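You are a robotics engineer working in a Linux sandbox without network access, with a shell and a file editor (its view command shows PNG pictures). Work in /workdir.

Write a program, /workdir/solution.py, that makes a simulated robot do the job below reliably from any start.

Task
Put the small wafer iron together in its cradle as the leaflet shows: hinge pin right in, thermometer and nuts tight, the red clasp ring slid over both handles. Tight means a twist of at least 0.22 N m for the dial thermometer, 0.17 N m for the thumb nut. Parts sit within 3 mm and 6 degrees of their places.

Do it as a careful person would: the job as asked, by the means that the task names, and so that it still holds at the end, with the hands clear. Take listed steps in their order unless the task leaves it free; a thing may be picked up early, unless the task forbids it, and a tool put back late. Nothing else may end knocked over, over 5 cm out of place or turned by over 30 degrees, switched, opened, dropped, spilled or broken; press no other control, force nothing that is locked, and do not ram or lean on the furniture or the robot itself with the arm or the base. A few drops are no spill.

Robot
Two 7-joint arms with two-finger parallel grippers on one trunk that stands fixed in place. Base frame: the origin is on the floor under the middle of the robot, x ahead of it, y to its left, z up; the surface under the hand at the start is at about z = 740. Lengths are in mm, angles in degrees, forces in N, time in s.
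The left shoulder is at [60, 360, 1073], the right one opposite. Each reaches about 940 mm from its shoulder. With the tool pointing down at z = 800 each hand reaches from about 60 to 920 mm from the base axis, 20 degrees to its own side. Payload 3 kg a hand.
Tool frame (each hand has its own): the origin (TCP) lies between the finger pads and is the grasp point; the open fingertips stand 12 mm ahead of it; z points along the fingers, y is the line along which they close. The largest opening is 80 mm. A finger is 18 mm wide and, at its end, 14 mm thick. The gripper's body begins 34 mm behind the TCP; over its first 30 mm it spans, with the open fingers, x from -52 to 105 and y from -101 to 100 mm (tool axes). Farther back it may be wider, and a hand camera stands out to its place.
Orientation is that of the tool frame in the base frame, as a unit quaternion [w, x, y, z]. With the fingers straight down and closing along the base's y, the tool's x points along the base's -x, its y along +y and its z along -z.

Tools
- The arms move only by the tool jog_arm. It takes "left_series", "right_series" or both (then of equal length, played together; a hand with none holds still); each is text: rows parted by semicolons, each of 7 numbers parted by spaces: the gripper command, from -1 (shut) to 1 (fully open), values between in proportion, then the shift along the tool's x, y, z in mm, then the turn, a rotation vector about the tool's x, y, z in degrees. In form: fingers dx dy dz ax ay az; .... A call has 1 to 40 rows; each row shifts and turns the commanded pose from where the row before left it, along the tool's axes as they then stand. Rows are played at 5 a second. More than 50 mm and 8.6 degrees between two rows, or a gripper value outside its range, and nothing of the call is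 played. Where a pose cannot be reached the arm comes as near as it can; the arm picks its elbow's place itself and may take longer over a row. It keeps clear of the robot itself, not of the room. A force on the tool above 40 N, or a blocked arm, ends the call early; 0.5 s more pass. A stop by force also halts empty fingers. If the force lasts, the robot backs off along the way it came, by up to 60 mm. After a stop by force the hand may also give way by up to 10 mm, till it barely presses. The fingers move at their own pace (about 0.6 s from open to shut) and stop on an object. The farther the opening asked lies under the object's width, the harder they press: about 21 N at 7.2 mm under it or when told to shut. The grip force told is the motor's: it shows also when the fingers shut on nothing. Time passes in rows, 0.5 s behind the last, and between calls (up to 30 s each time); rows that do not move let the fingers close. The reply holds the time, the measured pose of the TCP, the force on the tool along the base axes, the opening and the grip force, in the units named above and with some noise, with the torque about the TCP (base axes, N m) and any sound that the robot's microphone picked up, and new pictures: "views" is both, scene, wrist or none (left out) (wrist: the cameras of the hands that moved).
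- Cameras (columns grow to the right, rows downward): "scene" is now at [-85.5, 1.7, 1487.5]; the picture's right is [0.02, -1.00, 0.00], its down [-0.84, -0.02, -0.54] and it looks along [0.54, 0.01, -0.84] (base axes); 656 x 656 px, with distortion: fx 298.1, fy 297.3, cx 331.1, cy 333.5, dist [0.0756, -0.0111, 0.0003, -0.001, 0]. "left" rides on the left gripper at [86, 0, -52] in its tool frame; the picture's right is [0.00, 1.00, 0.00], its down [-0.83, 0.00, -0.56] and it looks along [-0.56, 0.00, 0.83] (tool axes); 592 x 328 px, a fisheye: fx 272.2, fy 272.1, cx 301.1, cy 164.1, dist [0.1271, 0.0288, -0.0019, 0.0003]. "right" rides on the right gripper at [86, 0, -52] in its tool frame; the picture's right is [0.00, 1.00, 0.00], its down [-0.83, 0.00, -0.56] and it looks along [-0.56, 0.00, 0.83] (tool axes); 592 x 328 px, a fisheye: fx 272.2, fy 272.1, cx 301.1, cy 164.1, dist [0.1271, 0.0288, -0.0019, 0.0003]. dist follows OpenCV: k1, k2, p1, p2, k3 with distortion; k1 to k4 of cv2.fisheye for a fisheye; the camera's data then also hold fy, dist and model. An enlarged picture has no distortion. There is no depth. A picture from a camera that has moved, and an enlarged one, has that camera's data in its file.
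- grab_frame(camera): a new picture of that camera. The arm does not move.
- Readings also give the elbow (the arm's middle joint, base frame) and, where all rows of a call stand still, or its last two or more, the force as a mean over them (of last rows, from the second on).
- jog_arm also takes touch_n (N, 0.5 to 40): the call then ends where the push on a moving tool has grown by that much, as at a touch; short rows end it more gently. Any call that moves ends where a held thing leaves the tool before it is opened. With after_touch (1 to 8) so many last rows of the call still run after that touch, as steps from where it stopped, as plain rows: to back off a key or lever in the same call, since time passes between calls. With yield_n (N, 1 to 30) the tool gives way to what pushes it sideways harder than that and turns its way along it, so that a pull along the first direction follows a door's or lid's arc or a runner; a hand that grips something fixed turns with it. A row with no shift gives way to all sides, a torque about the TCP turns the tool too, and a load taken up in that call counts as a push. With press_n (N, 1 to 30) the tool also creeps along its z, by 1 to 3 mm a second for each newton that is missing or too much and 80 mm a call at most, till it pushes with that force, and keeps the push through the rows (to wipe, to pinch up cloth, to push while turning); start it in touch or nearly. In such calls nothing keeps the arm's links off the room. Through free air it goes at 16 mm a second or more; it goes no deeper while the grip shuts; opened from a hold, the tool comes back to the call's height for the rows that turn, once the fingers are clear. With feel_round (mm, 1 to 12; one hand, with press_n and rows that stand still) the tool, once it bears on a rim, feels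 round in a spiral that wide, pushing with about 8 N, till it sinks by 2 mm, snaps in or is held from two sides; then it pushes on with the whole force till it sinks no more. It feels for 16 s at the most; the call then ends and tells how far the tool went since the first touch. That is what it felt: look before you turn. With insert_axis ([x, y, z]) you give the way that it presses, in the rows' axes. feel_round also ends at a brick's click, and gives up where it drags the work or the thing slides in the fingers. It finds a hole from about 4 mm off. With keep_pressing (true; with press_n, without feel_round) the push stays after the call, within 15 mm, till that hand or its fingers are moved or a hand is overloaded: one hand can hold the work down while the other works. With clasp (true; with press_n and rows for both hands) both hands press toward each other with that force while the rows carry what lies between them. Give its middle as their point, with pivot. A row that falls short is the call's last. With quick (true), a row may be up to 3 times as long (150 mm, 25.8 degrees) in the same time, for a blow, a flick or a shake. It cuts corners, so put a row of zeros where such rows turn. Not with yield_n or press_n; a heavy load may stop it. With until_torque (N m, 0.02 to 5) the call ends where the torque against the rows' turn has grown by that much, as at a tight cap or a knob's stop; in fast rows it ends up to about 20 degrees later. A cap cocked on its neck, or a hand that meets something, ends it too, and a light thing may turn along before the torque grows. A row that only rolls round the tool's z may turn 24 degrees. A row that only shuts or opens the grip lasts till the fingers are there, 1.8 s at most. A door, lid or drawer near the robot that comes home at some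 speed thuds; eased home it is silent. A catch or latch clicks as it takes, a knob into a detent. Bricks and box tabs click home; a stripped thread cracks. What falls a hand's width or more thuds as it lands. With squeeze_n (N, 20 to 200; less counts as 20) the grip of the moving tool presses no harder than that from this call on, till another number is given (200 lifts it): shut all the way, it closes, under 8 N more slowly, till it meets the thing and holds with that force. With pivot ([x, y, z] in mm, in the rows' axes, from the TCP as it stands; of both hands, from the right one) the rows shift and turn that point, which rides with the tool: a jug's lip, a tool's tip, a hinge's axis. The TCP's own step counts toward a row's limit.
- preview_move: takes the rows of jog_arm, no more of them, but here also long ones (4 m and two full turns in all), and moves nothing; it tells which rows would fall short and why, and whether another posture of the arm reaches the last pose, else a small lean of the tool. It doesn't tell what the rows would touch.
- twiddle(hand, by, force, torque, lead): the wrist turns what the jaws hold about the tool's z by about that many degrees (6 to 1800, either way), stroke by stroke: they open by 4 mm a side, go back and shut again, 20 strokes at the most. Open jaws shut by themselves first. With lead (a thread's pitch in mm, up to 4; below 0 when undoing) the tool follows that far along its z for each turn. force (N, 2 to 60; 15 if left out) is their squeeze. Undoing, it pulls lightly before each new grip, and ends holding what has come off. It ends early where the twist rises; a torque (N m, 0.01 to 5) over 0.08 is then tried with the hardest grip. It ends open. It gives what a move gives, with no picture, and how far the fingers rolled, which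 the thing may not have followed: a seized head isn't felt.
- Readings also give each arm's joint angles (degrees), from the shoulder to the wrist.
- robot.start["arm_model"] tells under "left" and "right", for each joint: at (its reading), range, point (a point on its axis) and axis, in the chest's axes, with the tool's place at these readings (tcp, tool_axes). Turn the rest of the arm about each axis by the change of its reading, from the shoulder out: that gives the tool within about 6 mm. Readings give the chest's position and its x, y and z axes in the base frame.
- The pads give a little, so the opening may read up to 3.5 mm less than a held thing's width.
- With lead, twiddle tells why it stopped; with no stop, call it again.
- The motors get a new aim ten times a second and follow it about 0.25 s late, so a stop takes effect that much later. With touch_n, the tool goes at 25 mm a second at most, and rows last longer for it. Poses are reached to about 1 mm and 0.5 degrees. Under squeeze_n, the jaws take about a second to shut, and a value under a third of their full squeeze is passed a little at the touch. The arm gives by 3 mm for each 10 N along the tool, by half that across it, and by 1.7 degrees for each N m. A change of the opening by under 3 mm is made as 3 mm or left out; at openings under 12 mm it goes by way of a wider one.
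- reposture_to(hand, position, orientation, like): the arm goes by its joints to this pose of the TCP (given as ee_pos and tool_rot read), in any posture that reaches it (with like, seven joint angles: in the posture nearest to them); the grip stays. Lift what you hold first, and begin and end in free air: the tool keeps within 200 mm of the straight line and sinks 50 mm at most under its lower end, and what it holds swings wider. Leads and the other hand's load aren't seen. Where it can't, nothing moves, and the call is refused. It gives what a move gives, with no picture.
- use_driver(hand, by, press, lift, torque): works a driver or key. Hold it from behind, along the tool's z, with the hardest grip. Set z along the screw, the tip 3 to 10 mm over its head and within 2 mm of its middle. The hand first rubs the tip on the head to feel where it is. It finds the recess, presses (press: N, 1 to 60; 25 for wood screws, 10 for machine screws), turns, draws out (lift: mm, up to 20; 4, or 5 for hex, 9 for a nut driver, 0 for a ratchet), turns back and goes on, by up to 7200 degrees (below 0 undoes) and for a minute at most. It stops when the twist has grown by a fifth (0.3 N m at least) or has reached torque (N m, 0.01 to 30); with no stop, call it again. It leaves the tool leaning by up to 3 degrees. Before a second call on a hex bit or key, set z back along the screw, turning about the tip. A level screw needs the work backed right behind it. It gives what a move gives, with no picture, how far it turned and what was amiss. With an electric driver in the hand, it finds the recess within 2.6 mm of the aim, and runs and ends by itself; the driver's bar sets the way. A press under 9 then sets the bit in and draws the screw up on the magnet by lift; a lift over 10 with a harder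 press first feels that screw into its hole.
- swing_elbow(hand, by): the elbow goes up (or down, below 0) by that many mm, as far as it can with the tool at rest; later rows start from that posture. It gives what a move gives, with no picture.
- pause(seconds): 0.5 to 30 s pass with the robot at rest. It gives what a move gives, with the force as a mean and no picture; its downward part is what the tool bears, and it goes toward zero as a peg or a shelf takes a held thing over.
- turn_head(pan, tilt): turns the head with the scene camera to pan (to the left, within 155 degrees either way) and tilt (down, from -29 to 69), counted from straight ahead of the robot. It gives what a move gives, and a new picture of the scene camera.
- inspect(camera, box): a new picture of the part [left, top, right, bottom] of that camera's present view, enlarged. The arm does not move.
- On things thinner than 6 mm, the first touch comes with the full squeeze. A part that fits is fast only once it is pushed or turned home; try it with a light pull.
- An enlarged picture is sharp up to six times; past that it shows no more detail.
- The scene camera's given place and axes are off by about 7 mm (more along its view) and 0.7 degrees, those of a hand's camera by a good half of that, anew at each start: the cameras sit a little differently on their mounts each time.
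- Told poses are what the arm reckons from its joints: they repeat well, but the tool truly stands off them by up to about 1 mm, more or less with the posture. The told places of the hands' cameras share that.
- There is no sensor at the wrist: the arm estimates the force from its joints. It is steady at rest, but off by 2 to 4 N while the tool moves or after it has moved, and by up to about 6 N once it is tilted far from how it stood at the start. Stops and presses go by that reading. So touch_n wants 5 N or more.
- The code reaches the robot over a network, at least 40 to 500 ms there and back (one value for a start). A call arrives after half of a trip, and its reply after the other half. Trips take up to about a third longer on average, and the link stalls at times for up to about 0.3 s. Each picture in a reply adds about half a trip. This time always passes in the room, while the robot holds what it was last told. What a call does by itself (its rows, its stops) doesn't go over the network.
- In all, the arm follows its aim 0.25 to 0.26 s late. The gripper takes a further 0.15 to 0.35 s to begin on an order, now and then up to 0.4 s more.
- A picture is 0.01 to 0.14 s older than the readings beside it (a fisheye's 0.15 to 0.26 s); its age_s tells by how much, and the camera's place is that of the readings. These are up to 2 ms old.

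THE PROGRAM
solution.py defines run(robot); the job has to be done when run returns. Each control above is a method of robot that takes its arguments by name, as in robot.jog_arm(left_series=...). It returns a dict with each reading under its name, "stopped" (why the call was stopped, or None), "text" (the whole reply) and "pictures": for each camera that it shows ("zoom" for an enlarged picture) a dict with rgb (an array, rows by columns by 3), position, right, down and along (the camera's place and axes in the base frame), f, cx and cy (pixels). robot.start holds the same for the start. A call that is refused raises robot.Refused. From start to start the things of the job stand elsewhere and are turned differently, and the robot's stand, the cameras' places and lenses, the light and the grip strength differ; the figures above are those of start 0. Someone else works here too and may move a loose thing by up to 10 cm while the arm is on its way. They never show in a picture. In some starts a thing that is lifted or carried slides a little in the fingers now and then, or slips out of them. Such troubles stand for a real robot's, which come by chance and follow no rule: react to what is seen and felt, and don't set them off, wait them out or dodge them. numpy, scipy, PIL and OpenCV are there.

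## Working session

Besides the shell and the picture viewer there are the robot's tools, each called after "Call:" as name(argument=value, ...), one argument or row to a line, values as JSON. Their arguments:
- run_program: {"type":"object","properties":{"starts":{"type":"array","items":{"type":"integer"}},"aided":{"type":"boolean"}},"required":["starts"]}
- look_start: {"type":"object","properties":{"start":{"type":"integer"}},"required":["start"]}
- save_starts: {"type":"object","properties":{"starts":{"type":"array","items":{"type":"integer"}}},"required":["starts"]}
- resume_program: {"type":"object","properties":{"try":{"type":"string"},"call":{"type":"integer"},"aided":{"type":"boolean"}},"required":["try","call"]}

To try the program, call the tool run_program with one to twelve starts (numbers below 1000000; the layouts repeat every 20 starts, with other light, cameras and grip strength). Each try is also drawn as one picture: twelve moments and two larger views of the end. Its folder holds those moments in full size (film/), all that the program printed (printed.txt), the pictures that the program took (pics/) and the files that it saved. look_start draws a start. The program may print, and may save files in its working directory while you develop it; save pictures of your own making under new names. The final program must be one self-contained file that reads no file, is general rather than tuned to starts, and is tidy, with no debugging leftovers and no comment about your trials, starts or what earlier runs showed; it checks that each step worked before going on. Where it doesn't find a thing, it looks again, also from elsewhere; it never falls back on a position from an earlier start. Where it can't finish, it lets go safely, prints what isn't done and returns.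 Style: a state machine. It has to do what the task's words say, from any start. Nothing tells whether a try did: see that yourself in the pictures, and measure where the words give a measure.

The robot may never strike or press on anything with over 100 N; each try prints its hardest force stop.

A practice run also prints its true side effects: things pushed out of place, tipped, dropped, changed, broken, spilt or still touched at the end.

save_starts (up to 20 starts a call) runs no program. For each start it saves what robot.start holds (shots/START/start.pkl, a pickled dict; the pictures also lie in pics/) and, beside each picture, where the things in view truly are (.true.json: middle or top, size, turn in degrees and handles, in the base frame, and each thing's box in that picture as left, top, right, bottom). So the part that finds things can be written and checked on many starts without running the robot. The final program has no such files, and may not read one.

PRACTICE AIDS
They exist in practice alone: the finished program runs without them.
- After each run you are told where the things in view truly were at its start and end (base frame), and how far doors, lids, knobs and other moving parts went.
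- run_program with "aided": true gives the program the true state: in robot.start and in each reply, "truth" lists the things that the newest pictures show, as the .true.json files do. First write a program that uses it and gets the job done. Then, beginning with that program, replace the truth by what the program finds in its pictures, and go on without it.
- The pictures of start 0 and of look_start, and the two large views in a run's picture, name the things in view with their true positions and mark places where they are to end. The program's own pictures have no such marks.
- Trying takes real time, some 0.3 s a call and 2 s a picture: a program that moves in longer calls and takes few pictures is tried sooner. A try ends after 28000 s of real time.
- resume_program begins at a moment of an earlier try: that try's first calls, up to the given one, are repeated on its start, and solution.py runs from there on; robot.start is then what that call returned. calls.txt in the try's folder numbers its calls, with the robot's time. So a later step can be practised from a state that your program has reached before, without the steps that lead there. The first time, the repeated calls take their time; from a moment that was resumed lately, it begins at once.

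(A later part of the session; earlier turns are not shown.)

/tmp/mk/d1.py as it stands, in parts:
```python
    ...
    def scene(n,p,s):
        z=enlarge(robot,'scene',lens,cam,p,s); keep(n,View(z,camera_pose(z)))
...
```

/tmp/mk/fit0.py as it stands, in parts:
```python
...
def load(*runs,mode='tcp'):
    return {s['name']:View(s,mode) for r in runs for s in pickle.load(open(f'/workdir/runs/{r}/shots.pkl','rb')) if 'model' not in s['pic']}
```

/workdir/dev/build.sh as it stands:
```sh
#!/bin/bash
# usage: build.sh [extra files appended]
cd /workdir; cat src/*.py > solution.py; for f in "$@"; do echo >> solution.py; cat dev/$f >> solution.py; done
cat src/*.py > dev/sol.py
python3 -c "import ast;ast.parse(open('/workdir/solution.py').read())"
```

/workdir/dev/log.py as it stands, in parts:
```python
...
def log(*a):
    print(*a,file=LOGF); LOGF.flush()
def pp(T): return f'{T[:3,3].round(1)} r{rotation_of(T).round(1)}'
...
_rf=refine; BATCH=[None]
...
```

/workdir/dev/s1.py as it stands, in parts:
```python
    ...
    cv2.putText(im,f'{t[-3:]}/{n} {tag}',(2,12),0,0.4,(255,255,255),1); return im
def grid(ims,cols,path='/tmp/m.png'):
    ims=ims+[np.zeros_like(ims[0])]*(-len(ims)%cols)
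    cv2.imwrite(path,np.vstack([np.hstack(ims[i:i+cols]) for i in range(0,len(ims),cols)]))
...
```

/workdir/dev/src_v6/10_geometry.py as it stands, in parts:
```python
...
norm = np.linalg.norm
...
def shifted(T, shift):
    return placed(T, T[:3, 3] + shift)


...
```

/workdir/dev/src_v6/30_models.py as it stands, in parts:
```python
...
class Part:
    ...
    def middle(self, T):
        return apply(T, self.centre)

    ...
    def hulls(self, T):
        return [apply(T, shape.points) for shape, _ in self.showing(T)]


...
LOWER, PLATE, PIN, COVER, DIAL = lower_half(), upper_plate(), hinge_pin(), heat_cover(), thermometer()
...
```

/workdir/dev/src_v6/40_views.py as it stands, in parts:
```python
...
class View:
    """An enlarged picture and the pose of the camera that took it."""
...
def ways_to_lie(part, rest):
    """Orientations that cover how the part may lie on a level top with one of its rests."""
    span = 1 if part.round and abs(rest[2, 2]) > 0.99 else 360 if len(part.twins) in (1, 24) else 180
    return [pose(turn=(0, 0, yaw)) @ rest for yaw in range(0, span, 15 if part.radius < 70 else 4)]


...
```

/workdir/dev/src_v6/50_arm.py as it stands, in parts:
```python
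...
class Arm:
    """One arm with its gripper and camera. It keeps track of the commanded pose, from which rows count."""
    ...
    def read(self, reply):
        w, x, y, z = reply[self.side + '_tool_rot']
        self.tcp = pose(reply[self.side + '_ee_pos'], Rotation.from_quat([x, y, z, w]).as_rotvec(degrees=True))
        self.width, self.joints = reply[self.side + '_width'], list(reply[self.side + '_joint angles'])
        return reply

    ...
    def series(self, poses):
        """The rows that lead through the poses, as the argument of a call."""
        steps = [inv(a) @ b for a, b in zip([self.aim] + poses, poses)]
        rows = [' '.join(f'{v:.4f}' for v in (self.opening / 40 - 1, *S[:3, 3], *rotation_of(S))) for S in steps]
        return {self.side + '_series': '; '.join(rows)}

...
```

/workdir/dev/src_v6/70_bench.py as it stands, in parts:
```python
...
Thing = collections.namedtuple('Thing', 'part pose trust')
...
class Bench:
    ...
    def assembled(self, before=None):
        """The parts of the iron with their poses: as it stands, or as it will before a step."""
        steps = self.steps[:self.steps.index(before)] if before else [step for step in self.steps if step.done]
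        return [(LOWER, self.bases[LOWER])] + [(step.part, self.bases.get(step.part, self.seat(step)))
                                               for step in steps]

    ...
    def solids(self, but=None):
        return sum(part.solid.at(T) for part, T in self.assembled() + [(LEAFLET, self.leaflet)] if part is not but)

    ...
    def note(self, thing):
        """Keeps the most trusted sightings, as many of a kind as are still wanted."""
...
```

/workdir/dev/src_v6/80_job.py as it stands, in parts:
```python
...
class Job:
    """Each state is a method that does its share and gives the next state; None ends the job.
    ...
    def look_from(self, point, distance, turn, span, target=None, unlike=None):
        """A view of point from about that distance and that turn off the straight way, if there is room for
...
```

```bash
cd /workdir && cat dev/log.py; cat dev/ofl.py | head -60
```

```text
import pickle, time, traceback, os
np.set_printoptions(precision=2,suppress=True,linewidth=200)
LOGF=open('log.txt','a'); NV=[0]; JOB=[None]; KEEP={}; MS=[]; LASTV=[None]
def log(*a):
    print(*a,file=LOGF); LOGF.flush()
def pp(T): return f'{T[:3,3].round(1)} r{rotation_of(T).round(1)}'
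_View=View.__init__
def _vi(self,picture,camera,wood,tool=None,focus=1.0):
    _View(self,picture,camera,wood,tool,focus); NV[0]+=1; self.n=NV[0]; LASTV[0]=self
    with open('views.pkl','ab') as f: pickle.dump(dict(n=self.n,png=cv2.imencode('.jpg',self.rgb[...,::-1],[1,97,cv2.IMWRITE_JPEG_SAMPLING_FACTOR,cv2.IMWRITE_JPEG_SAMPLING_FACTOR_444])[1],f=picture['f'],cx=picture['cx'],cy=picture['cy'],camera=camera,wood=wood,tool=tool,focus=focus),f)
View.__init__=_vi
_adjust=adjust; QUIET=[0]
def adjust(part,views,to_camera,spread,reach,screens=None):
    x,m=_adjust(part,views,to_camera,spread,reach,screens); MS.append(m)
    if not QUIET[0]:
        log('    fit',part.name,[v.n for v in views],np.round(x[:13],2),round(m,2))
        with open('fits.pkl','ab') as f:
            for v in views: pickle.dump((v.n,part.name,m,v.outline((screens or 0)+part.edges,to_camera(x,v))[1].astype(np.float32),v.camera@to_camera(x,v)),f)
    return x,m
_tr=track
def track(part,view,guess,last,screens):
    QUIET[0]=1; t=time.process_time(); T,m=_tr(part,view,guess,last,screens); QUIET[0]=0; views=[view]
    log('    track',part.name,[v.n for v in views],(T-guess)[:3,3],rotation_of(T@inv(guess)),round(m,2),f'{time.process_time()-t:.1f}s')
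    with open('fits.pkl','ab') as f:
        for v in views: pickle.dump((v.n,'T'+part.name,m,v.outline(screens.unseen()+part.edges.at(T),inv(v.camera))[1].astype(np.float32),T),f)
    return T,m
_ts=Bench.take_stock
def _take(self,view,hand=()):
    QUIET[0]=1; t=time.process_time(); _ts(self,view,hand); QUIET[0]=0
    log('    stock',view.n,f'{time.process_time()-t:.1f}s',' '.join(f'{t.part.name}({t.part.middle(t.pose)[0]:.0f},{t.part.middle(t.pose)[1]:.0f} {t.trust:.2f})' for t in self.things))
Bench.take_stock=_take
_pm=Job.best_plan
def _bp(self,*a,**k):
    t=time.process_time(); p=_pm(self,*a,**k)
    f=lambda T:f'{T[:3,3].round(0)} yaw {yaw_of(T):.0f} sw {swing_of(T)[:2].round(0)}'
    if p or time.process_time()-t>0.3: log('    plan',self.step.part.name,f'{time.process_time()-t:.1f}s',p and f'{p.arm.side} {p.price:.1f} open {p.opening} take {f(p.take)} put {f(p.put)}')
    return p
Job.best_plan=_bp
_rf=refine; BATCH=[None]
def refine(part,views,guess,spread,reach=5.0,screens=None):
    if BATCH[0] is None or QUIET[0]: return _rf(part,views,guess,spread,reach,screens)
    if part not in PARTS.values(): return _rf(part,views,guess,spread,reach,screens)
    QUIET[0]=1; T,m=_rf(part,views,guess,spread,reach,screens); QUIET[0]=0
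    BATCH[0].append((m,T,part,views,screens)); return T,m
def batched(f):
    def g(self,*a):
        BATCH[0]=[]
        try: return f(self,*a)
        finally:
            B,BATCH[0]=BATCH[0],None
            if B:
                m,T,part,views,screens=max(B,key=lambda b:b[0])
                extra=np.round(self.way_to_go(T),1) if f.__name__=='locate' else ''
                log('    best',part.name,[v.n for v in views],part.middle(T).round(1),'z',T[:3,2].round(2),round(m,2),'of',np.round(sorted(b[0] for b in B)[::-1][1:4],2),extra)
                with open('fits.pkl','ab') as o:
                    for v in views: pickle.dump((v.n,part.name,m,v.outline(screens.unseen()+part.edges.at(T),inv(v.camera))[1].astype(np.float32),T),o)
    g.__name__=f.__name__; return g
_g=Job.gauge
def gauge(self):
    h=self.held; QUIET[0]=1
    try: r=_g(self)
    finally: QUIET[0]=0
    P=self.step.part; log('    gauge',P.name,[NV[0]],(P.middle(self.held)-P.middle(h)).round(1),rotation_of(self.held@inv(h)).round(1),round(max(MS[-30:]),2))
    v=LASTV[0]
    with open('fits.pkl','ab') as o: pickle.dump((v.n,P.name,max(MS[-30:]),v.outline(sum(fingers(v.tool,self.arm.width)).unseen()+P.edges.at(v.tool@self.held),inv(v.camera))[1].astype(np.float32),v.tool@self.held),o)
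    return r
Job.gauge=gauge
Job.measure=batched(Job.measure); Job.locate=batched(Job.locate)
class Spy:
    def __init__(s,r): s.r=r; s.start=r.start; s.Refused=r.Refused; s.n=0
    def __getattr__(s,name):
        def call(**k):
            s.n+=1; r=getattr(s.r,name)(**k)
            s.last=r
            if name in('twiddle','reposture_to'):
                log(f'  #{s.n} t={r["clock"]:.0f}',name,k,'|',extra(r))
            return r
        return call
VERBOSE=True
def extra(r): return ' | '.join(l for l in r['text'].split('\n') if not l.startswith(('clock','left_','right_','chest','head','left joints','right joints')))[:600]
_play=Arm.play
def _pl(self,poses,**o):
    st=_play(self,poses,**o); r=self.robot.last; g=poses[-1]
    if o or st or VERBOSE:
        log(f'  #{self.robot.n} t={r["clock"]:.0f} {self.side[0]} n{len(poses)}',*([o] if o else []),self.tcp[:3,3],'err',self.tcp[:3,3]-g[:3,3],rotation_of(self.tcp@inv(g)).round(1),'F',np.array(r[self.side+'_wrist_force']),'J',np.round(self.joints).astype(int),'w',self.width,r[self.side+'_finger_force'],extra(r))
    return st
Arm.play=_pl
MAXTROUBLE=5
def drive(job,state,until=None):
    while state:
        log(f'== {state.__name__} {job.step.part.name if job.step else ""} (call {job.robot.n})')
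        if until and until(job,state): return state
        t=time.process_time()
        try: state=state()
        except Exception as e:
            log('!! trouble',e if isinstance(e,(Trouble,job.robot.Refused)) else traceback.format_exc()); isinstance(e,Trouble) or print('EXC',repr(e)); print(f'[{job.robot.n}]',end=' '); state=job.after(state,e)
        snap(job,state)
        if max(job.setbacks.values(),default=0)>MAXTROUBLE: print('dev stop',job.robot.n); return None
PARTS={p.name:p for p in (LOWER,PLATE,PIN,COVER,DIAL,SPACER,GRIP,NUT,RING,BOARD,LEAFLET)}
import io, base64, zlib
def snap(job,state):
    os.makedirs('snap',exist_ok=True)
    if state is None: return
    class P(pickle.Pickler):
        def persistent_id(s,o):
            if isinstance(o,Part): return ('part',o.name)
            if isinstance(o,Spy): return ('robot',)
            if getattr(o,'__self__',None) is job: return ('state',o.__name__)
            if isinstance(o,np.ndarray) and o.dtype==np.uint8 and o.ndim==3: return ('img',o.shape)
            if isinstance(o,type) and o.__name__ in globals() and globals()[o.__name__] is o: return ('cls',o.__name__)
        def reducer_override(s,o):
            if isinstance(o,tuple) and hasattr(o,'_fields'): return (type(o),tuple(o))
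            return NotImplemented
    b=io.BytesIO()
    try: P(b).dump((job.__dict__,state.__name__,NV[0],job.robot.n))
    except Exception as e: log('snap failed',repr(e)); return
    os.path.exists(f'snap/{job.robot.n}.pkl') or open(f'snap/{job.robot.n}.pkl','wb').write(b.getvalue())
def unsnap(text,robot):
    class U(pickle.Unpickler):
        def persistent_load(s,k):
            return PARTS[k[1]] if k[0]=='part' else getattr(job,k[1]) if k[0]=='state' else robot if k[0]=='robot' else np.zeros(k[1],np.uint8) if k[0]=='img' else globals()[k[1]]
    job=Job.__new__(Job)
    d,name,NV[0],robot.n=U(io.BytesIO(zlib.decompress(base64.b64decode(text)))).load()
    job.__dict__.update(d)
    return job,getattr(job,name)
RESUME=None; HOOK=None; POST=False
def post(job):
    b=job.bench; job.step=b.steps[-1]; p=RING.middle(b.seat(job.step)); job.use(job.arms[1]); log('== post')
    for lean in (-35,-25,-15):
        tool=viewpoint(p,140,bearing(b.bases[PLATE][:3,1]),42,lean)
        if job.arm.reaches(tool) and clearance(tool,hand_boxes(0,80),b.cloud())>10:
            job.travel(tool); v=job.arm.look(p,60); job.locate(v); break
    job.use(None)
def run(robot):
    if RESUME: job,state=unsnap(RESUME,Spy(robot))
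    else: job=Job(Spy(robot)); state=job.find_iron
    try:
        if HOOK: state=HOOK(job,state)
        drive(job,state)
        if POST and job.bench and all(st.done for st in job.bench.steps): post(job)
    except Exception: log(traceback.format_exc()); print(traceback.format_exc()[-600:])
# offline helpers on logged runs
import sys,pickle,cv2,numpy as np,time
sys.path.insert(0,'/workdir/dev')
from sol import *
import vw
np.set_printoptions(precision=2,suppress=True,linewidth=200)
PARTS={p.name:p for p in (LOWER,PLATE,PIN,COVER,DIAL,SPACER,GRIP,NUT,RING,BOARD,LEAFLET)}
def pp(T): return f'{T[:3,3].round(1)} r{rotation_of(T).round(1)}'
_c={}
def view(t,n):
    if t not in _c: _c[t]=vw.load(t)
    v=_c[t][0][n]
    w=View(dict(rgb=cv2.imdecode(v['png'],1)[...,::-1].copy(),f=v['f'],cx=v['cx'],cy=v['cy']),v['camera'],v['wood'],v['tool'],v['focus']); w.n=n; w.raw=v
    return w
def fitpose(t,n,name):
    view(t,n); return [f[4] for f in _c[t][1] if f[0]==n and f[1]==name][-1]
class Dummy: n=0
def job_at(t,call):
    import sol
    class U(pickle.Unpickler):
        def persistent_load(s,k):
            return PARTS[k[1]] if k[0]=='part' else k[1] if k[0]=='state' else Dummy() if k[0]=='robot' else np.zeros(k[1],np.uint8) if k[0]=='img' else getattr(sol,k[1])
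    d,name,_,_=U(open(f'/workdir/runs/{t}/snap/{call}.pkl','rb')).load()
    job=Job.__new__(Job); job.__dict__.update(d); return job
def show(v,items,size=520,crop=1.0,raw=False):
    fits=[(v.n,f'{part.name}{i}',m,v.outline((scr.unseen() if scr else 0)+part.edges.at(T),inv(v.camera))[1],None) for i,(part,T,m,scr) in enumerate(items)]
    return vw.tile(v.raw,fits,size,raw,crop)
```

```bash
cd /workdir && cat > dev/pv.py <<'E'
# pv.py TRY from to [cols] [size]: sheet of a clean run's pictures
import sys,os,re,cv2,numpy as np
t,a,b=sys.argv[1],int(sys.argv[2]),int(sys.argv[3]); c=int(sys.argv[4]) if len(sys.argv)>4 else 5; s=int(sys.argv[5]) if len(sys.argv)>5 else 256
d=f'/workdir/runs/{t}/pics/'; tiles=[]
for f in sorted(os.listdir(d)):
    if f.endswith('.png') and a<=int(f.split('_')[0])<=b:
        im=cv2.imread(d+f); im=(255*(im/255.)**0.7).astype(np.uint8); im=cv2.resize(im,(s,s),interpolation=cv2.INTER_AREA)
        cv2.putText(im,f[:3],(3,14),0,0.5,(0,0,0),3); cv2.putText(im,f[:3],(3,14),0,0.5,(255,255,255),1); tiles.append(im)
tiles+=[np.zeros_like(tiles[0])]*(-len(tiles)%c)
cv2.imwrite(sys.argv[6] if len(sys.argv)>6 else '/tmp/m.png',np.vstack([np.hstack(tiles[i:i+c]) for i in range(0,len(tiles),c)]))
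E
python3 dev/pv.py 051_start135 318 395 5 256 /tmp/m.png; python3 dev/pv.py 051_start142 208 300 5 256 /tmp/m2.png; sed -n 205,300p runs/051_start142/calls.txt | awk '{printf "%s:%s:%s ", $1,$2,substr($4,1,4)}'; cat runs/051_start135/pics/327_zoom.json
```

```text
205:443.5:prev 206:449.3:jog_ 207:450.4:paus 208:451.3:jog_ 209:451.4:prev 210:454.4:jog_ 211:454.4:insp 212:455.4:prev 213:457.6:jog_ 214:457.6:insp 215:457.8:prev 216:460.9:jog_ 217:461.0:insp 218:466.4:prev 219:469.2:jog_ 220:469.2:insp 221:470.7:jog_ 222:473.9:jog_ 223:475.4:jog_ 224:476.5:paus 225:477.6:paus 226:478.7:jog_ 227:480.5:jog_ 228:480.6:prev 229:482.6:jog_ 230:482.7:insp 231:483.9:prev 232:485.3:jog_ 233:485.3:insp 234:486.3:prev 235:488.5:jog_ 236:488.6:insp 237:488.7:prev 238:492.0:jog_ 239:492.0:insp 240:499.0:prev 241:504.7:jog_ 242:504.8:insp 243:506.1:jog_ 244:509.3:jog_ 245:510.5:jog_ 246:511.5:paus 247:512.6:paus 248:513.8:jog_ 249:515.5:jog_ 250:515.6:prev 251:522.0:jog_ 252:522.0:insp 253:523.5:prev 254:524.9:jog_ 255:524.9:insp 256:525.8:prev 257:528.0:jog_ 258:528.0:insp 259:528.2:prev 260:531.3:jog_ 261:531.4:insp 262:536.0:prev 263:538.4:jog_ 264:538.5:insp 265:539.7:jog_ 266:542.9:jog_ 267:543.9:jog_ 268:544.9:paus 269:546.0:paus 270:547.2:jog_ 271:548.9:jog_ 272:549.0:prev 273:552.1:jog_ 274:552.2:insp 275:552.8:insp 276:553.5:insp 277:554.1:prev 278:558.7:jog_ 279:558.7:insp 280:558.9:prev 281:563.5:jog_ 282:563.7:prev 283:568.2:jog_ 284:568.3:insp 285:568.5:prev 286:573.1:jog_ 287:573.2:prev 288:576.2:jog_ 289:576.2:insp 290:577.8:prev 291:579.2:jog_ 292:579.2:insp 293:580.2:prev 294:582.4:jog_ 295:582.4:insp 296:582.6:prev 297:585.8:jog_ 298:585.8:insp 299:588.2:prev 300:589.7:jog_ cat: runs/051_start135/pics/327_zoom.json: No such file or directory
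```

View /tmp/m.png

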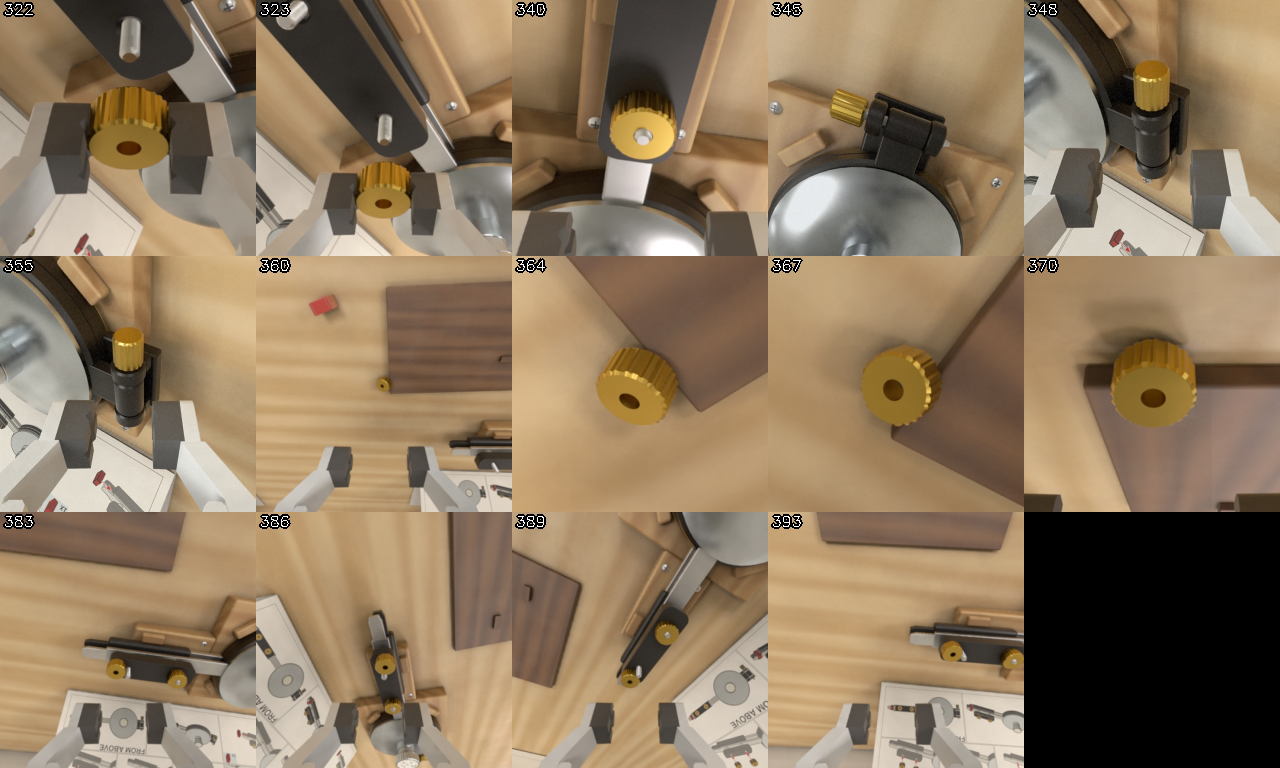

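View /tmp/m2.png

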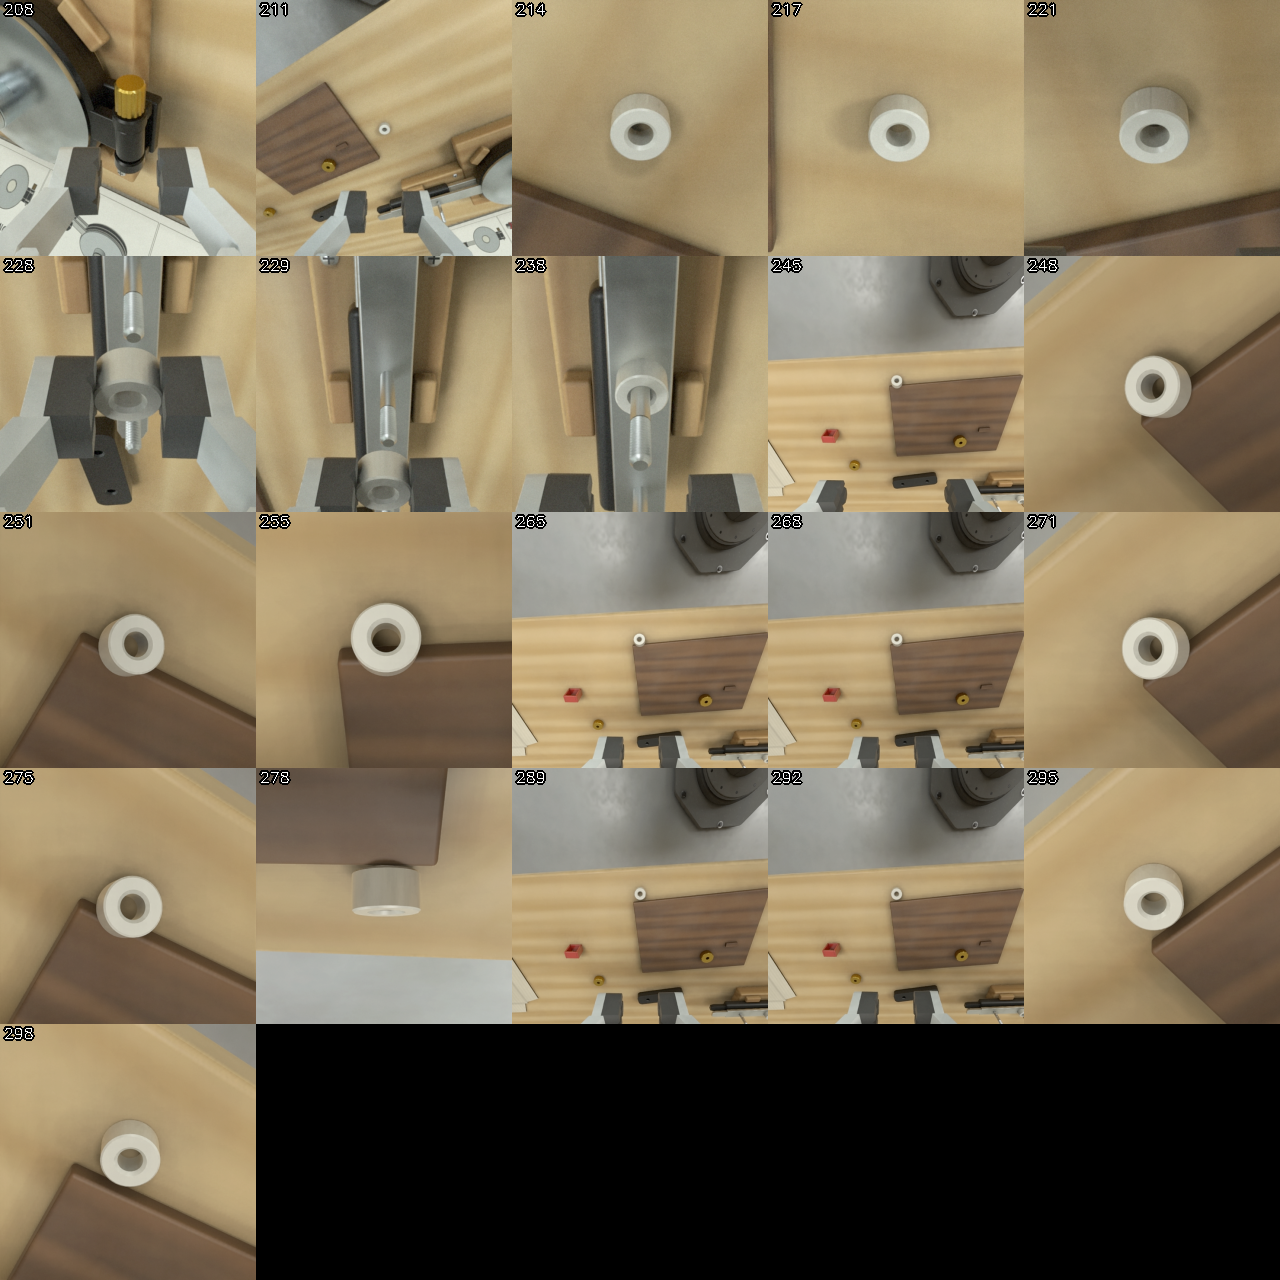

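```bash
cd /workdir; cat dev/h4.py; for t in runs/03[1248]_* runs/049_*; do [ -f $t/log.txt ] && awk -v t=$t '/^== /{s=$2" "$3" "$4} /slipped/{print t, s}' $t/log.txt; done | sed 's/runs\///' | awk '{print}' | head -60; nproc
```

```text
# practice only: lets go of parts in mid-carry to exercise the recovery
MAXTROUBLE=8
DROPPED=set(); CUR={}
_play2=Arm.play
def _drop_play(self,poses,**o):
    job,state=CUR.get('job'),CUR.get('state')
    if job and job.held is not None and not o and state in('grasp','carry') and job.step not in DROPPED and len(poses)>=5 and self.opening==0:
        rng=CUR['rng']
        if state=='grasp':
            if rng.random()>0.15: return _play2(self,poses,**o)
            k=len(poses)-1
        else: k=int(min(len(poses)-1,rng.integers(2,12)))
        DROPPED.add(job.step)
        if job.step.part is PLATE and rng.random()<0.4: return _play2(self,poses,**o)
        P=(poses+poses[-1:]*4)[:k+4]
        rows=self.series(P)[self.side+'_series'].split('; ')
        for i in range(max(0,k-1),len(rows)): rows[i]=f'{(self.width+4)/40-1:.4f} '+rows[i].split(' ',1)[1]
        self.read(self.robot.jog_arm(**{self.side+'_series':'; '.join(rows)})); self.aim=self.tcp
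        _play2(self,[self.aim]); 
        log('DROP',job.step.part.name,P[k][:3,3].round()); print('DROP',job.step.part.name,P[k][:3,3].round())
        return 'the held thing left the tool'
    return _play2(self,poses,**o)
Arm.play=_drop_play
_drive=drive
def drive(job,state,until=None):
    CUR.update(job=job,rng=np.random.default_rng(int(abs(job.arms[0].tcp[:3,3].sum())*10)))
    def watch(job,state): CUR['state']=state.__name__; return False
    return _drive(job,state,watch)
031_start66 carry hinge pin
031_start70 carry upper plate
031_start82 carry spacer (call
032_start87 carry clasp ring
032_start95 grasp heat cover
032_start97 carry handle grip
032_start97 carry thumb nut
034_start101 carry thermometer (call
034_start104 grasp upper plate
034_start107 carry heat cover
034_start91 carry upper plate
049_start122 grasp thumb nut
049_start125 carry clasp ring
049_start127 carry upper plate
049_start128 carry thumb nut
049_start134 carry clasp ring
049_start146 carry thumb nut
2
```

```bash
cd /workdir && cat > dev/h7.py <<'E'
# practice only: lets go of parts over the iron and records how they land
MAXTROUBLE=6
DROPPED=set(); CUR={}
def over_iron(job,T):
    b=job.bench; p=job.step.part.middle(T@job.held); r=0.5*job.step.part.radius if job.step.part in(COVER,PLATE) else 2
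    for part,P in b.assembled():
        for h in part.hulls(P):
            if cv2.pointPolygonTest(cv2.convexHull(np.float32(h[:,:2])),(float(p[0]),float(p[1])),True)>-r: return True
    return False
_play2=Arm.play
def _drop_play(self,poses,**o):
    job,state=CUR.get('job'),CUR.get('state')
    if job and job.held is not None and not o and state=='carry' and job.step not in DROPPED and self.opening==0 and job.bench.steps.index(job.step)>=CUR['first']:
        rng=CUR['rng']
        ks=[k for k,T in enumerate(poses) if over_iron(job,T)]
        if not ks: return _play2(self,poses,**o)
        k=ks[min(len(ks)-1,int(rng.integers(0,4)))]
        DROPPED.add(job.step)
        _play2(self,poses[:k+1]+poses[k:k+1])
        rows=self.series([self.aim]*2)[self.side+'_series'].split('; ')
        rows=[f'{(self.width+4)/40-1:.4f} '+r.split(' ',1)[1] for r in rows]
        self.read(self.robot.jog_arm(**{self.side+'_series':'; '.join(rows)})); self.aim=self.tcp
        _play2(self,[self.aim])
        CUR['fresh']=True; CUR['from']=job.step.part.middle(poses[k]@job.held)
        log('DROP',job.step.part.name,CUR['from'].round())
        return 'the held thing left the tool'
    return _play2(self,poses,**o)
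Arm.play=_drop_play
NAMES={'upper plate':'upper baking plate','spacer':'heat spacer','thermometer':'dial thermometer'}
_search=Job.search
def search(self):
    part,b=self.step.part,self.bench
    if CUR.pop('fresh',False):
        point=np.r_[CUR['from'][:2],790]; ns=[]; seen=[]
        for turn in (0,70,-70):
            v=self.look_from(point,200+part.radius/2,turn,160+2*part.radius)
            if v:
                ns.append(v.n); seen+=[t for t in self.robot.last.get('truth',[]) if t['name']==NAMES.get(part.name,part.name)]
        known=[part.middle(T) for p,T in b.assembled()+[t[:2] for t in b.things] if p is part]
        seen=[t for t in seen if all(norm(np.array(t['middle'])-k)>7 for k in known)]
        t=min(seen,key=lambda t:norm(np.array(t['middle'])[:2]-point[:2]),default=None)
        log('LANDED',part.name,ns,t); print(f'[{self.robot.n}] DROP',part.name,CUR['from'].round(),ns,t and (t['middle'],t.get('size')))
        with open('landed.pkl','ab') as f: pickle.dump(dict(part=part.name,views=ns,truth=t,call=CUR['call'],point=point,width=self.arm.width),f)
        if t and t['middle'][2]>(775 if part in (PLATE,COVER) else 764):
            best=None; vs=[V for V in VS[-len(ns):]]
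            for rest in part.rests:
                for way in ways_to_lie(part,rest)[::2]:
                    QUIET[0]=1; T,m=_rf(part,vs,shifted(way,np.array(t['middle'])-part.middle(way)),[2,2,2,12,12,12],1.9,b.solids()); QUIET[0]=0
                    if best is None or m>best[0]: best=m,T
            log('TRUE POSE',best[0],pp(best[1])); b.note(Thing(part,best[1],1.0)); return self.choose
    return _search(self)
Job.search=search
VS=[]; _vi2=View.__init__
def _vi3(self,*a,**k): _vi2(self,*a,**k); VS.append(self); del VS[:-3]
View.__init__=_vi3
_drive=drive
def drive(job,state,until=None):
    truth=job.robot.start.get('truth',[])
    key={(339,-385):6,(797,-386):7}
    first=next((v for k,v in key.items() for t in truth if 'middle' in t and norm(np.array(t['middle'][:2])-k)<3),None)
    rng=np.random.default_rng(int(abs(job.arms[0].tcp[:3,3].sum())*10))
    CUR.update(job=job,rng=rng,first=first if first is not None else int(rng.choice([0,1,2,2,3,3])))
    print('first',CUR['first'])
    def watch(job,state):
        CUR['state']=state.__name__; CUR['call']=job.robot.n
        return bool(job.bench and (job.bench.steps[8] in DROPPED and state.__name__=='tighten'))
    return _drive(job,state,watch)
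E
dev/build.sh log.py h7.py; python3 - <<'E'
import json,glob
f=sorted(glob.glob('/workdir/shots/*/pics/*scene.true.json'))[0]; print(json.load(open(f)).__repr__()[:700])
E
```

```text
{'time_s': 0.0, 'things': [{'name': 'upper baking plate', 'centre': [404.0, 263.0, 766.0], 'size': [368.0, 143.0, 51.0], 'yaw': 86.0, 'tilt': 0, 'foot_top_z': [740.0, 791.0], 'box': [192, 309, 313, 351]}, {'name': 'hinge pin', 'centre': [424.0, -180.0, 756.0], 'size': [15.0, 15.0, 70.0], 'yaw': -90.0, 'tilt': 90, 'foot_top_z': [748.0, 763.0], 'box': [396, 314, 402, 334]}, {'name': 'heat cover', 'centre': [663.0, 318.0, 751.0], 'size': [135.0, 135.0, 22.0], 'yaw': -4.0, 'tilt': 0, 'foot_top_z': [740.0, 762.0], 'box': [228, 253, 269, 282]}, {'name': 'handle grip', 'centre': [588.0, -388.0, 747.0], 'size': [108.0, 30.0, 14.0], 'yaw': 124.0, 'tilt': 0, 'foot_top_z': [740.0, 754.0], 'box': [441, 
```

```bash
cd /workdir && grep -h "truth" dev/*.py | grep -v h7 | head -8; sed -i "s/t\['middle'\]/t['centre']/g; s/'middle' in t/'centre' in t/; s/t.get('size')/t.get('tilt')/" dev/h7.py; grep -c centre dev/h7.py; dev/build.sh log.py h7.py
```

```text
    L,R=Arm(robot,'left'),Arm(robot,'right'); D={}; truth={}
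        for t in r.get('truth',[]):
            if 'size' in t: truth[(t['name'],tuple(t['centre']))]=t
    get=lambda n:[t for (m,c),t in truth.items() if m==n]
    D['truth']=truth
        for j,t in enumerate(truths(D,name)):
ks=[k for k in D if k!='truth' and re.search(sys.argv[2],k)]
        r=R.grab_frame(camera=arm.side); T=r.get('truth') or []
6
```

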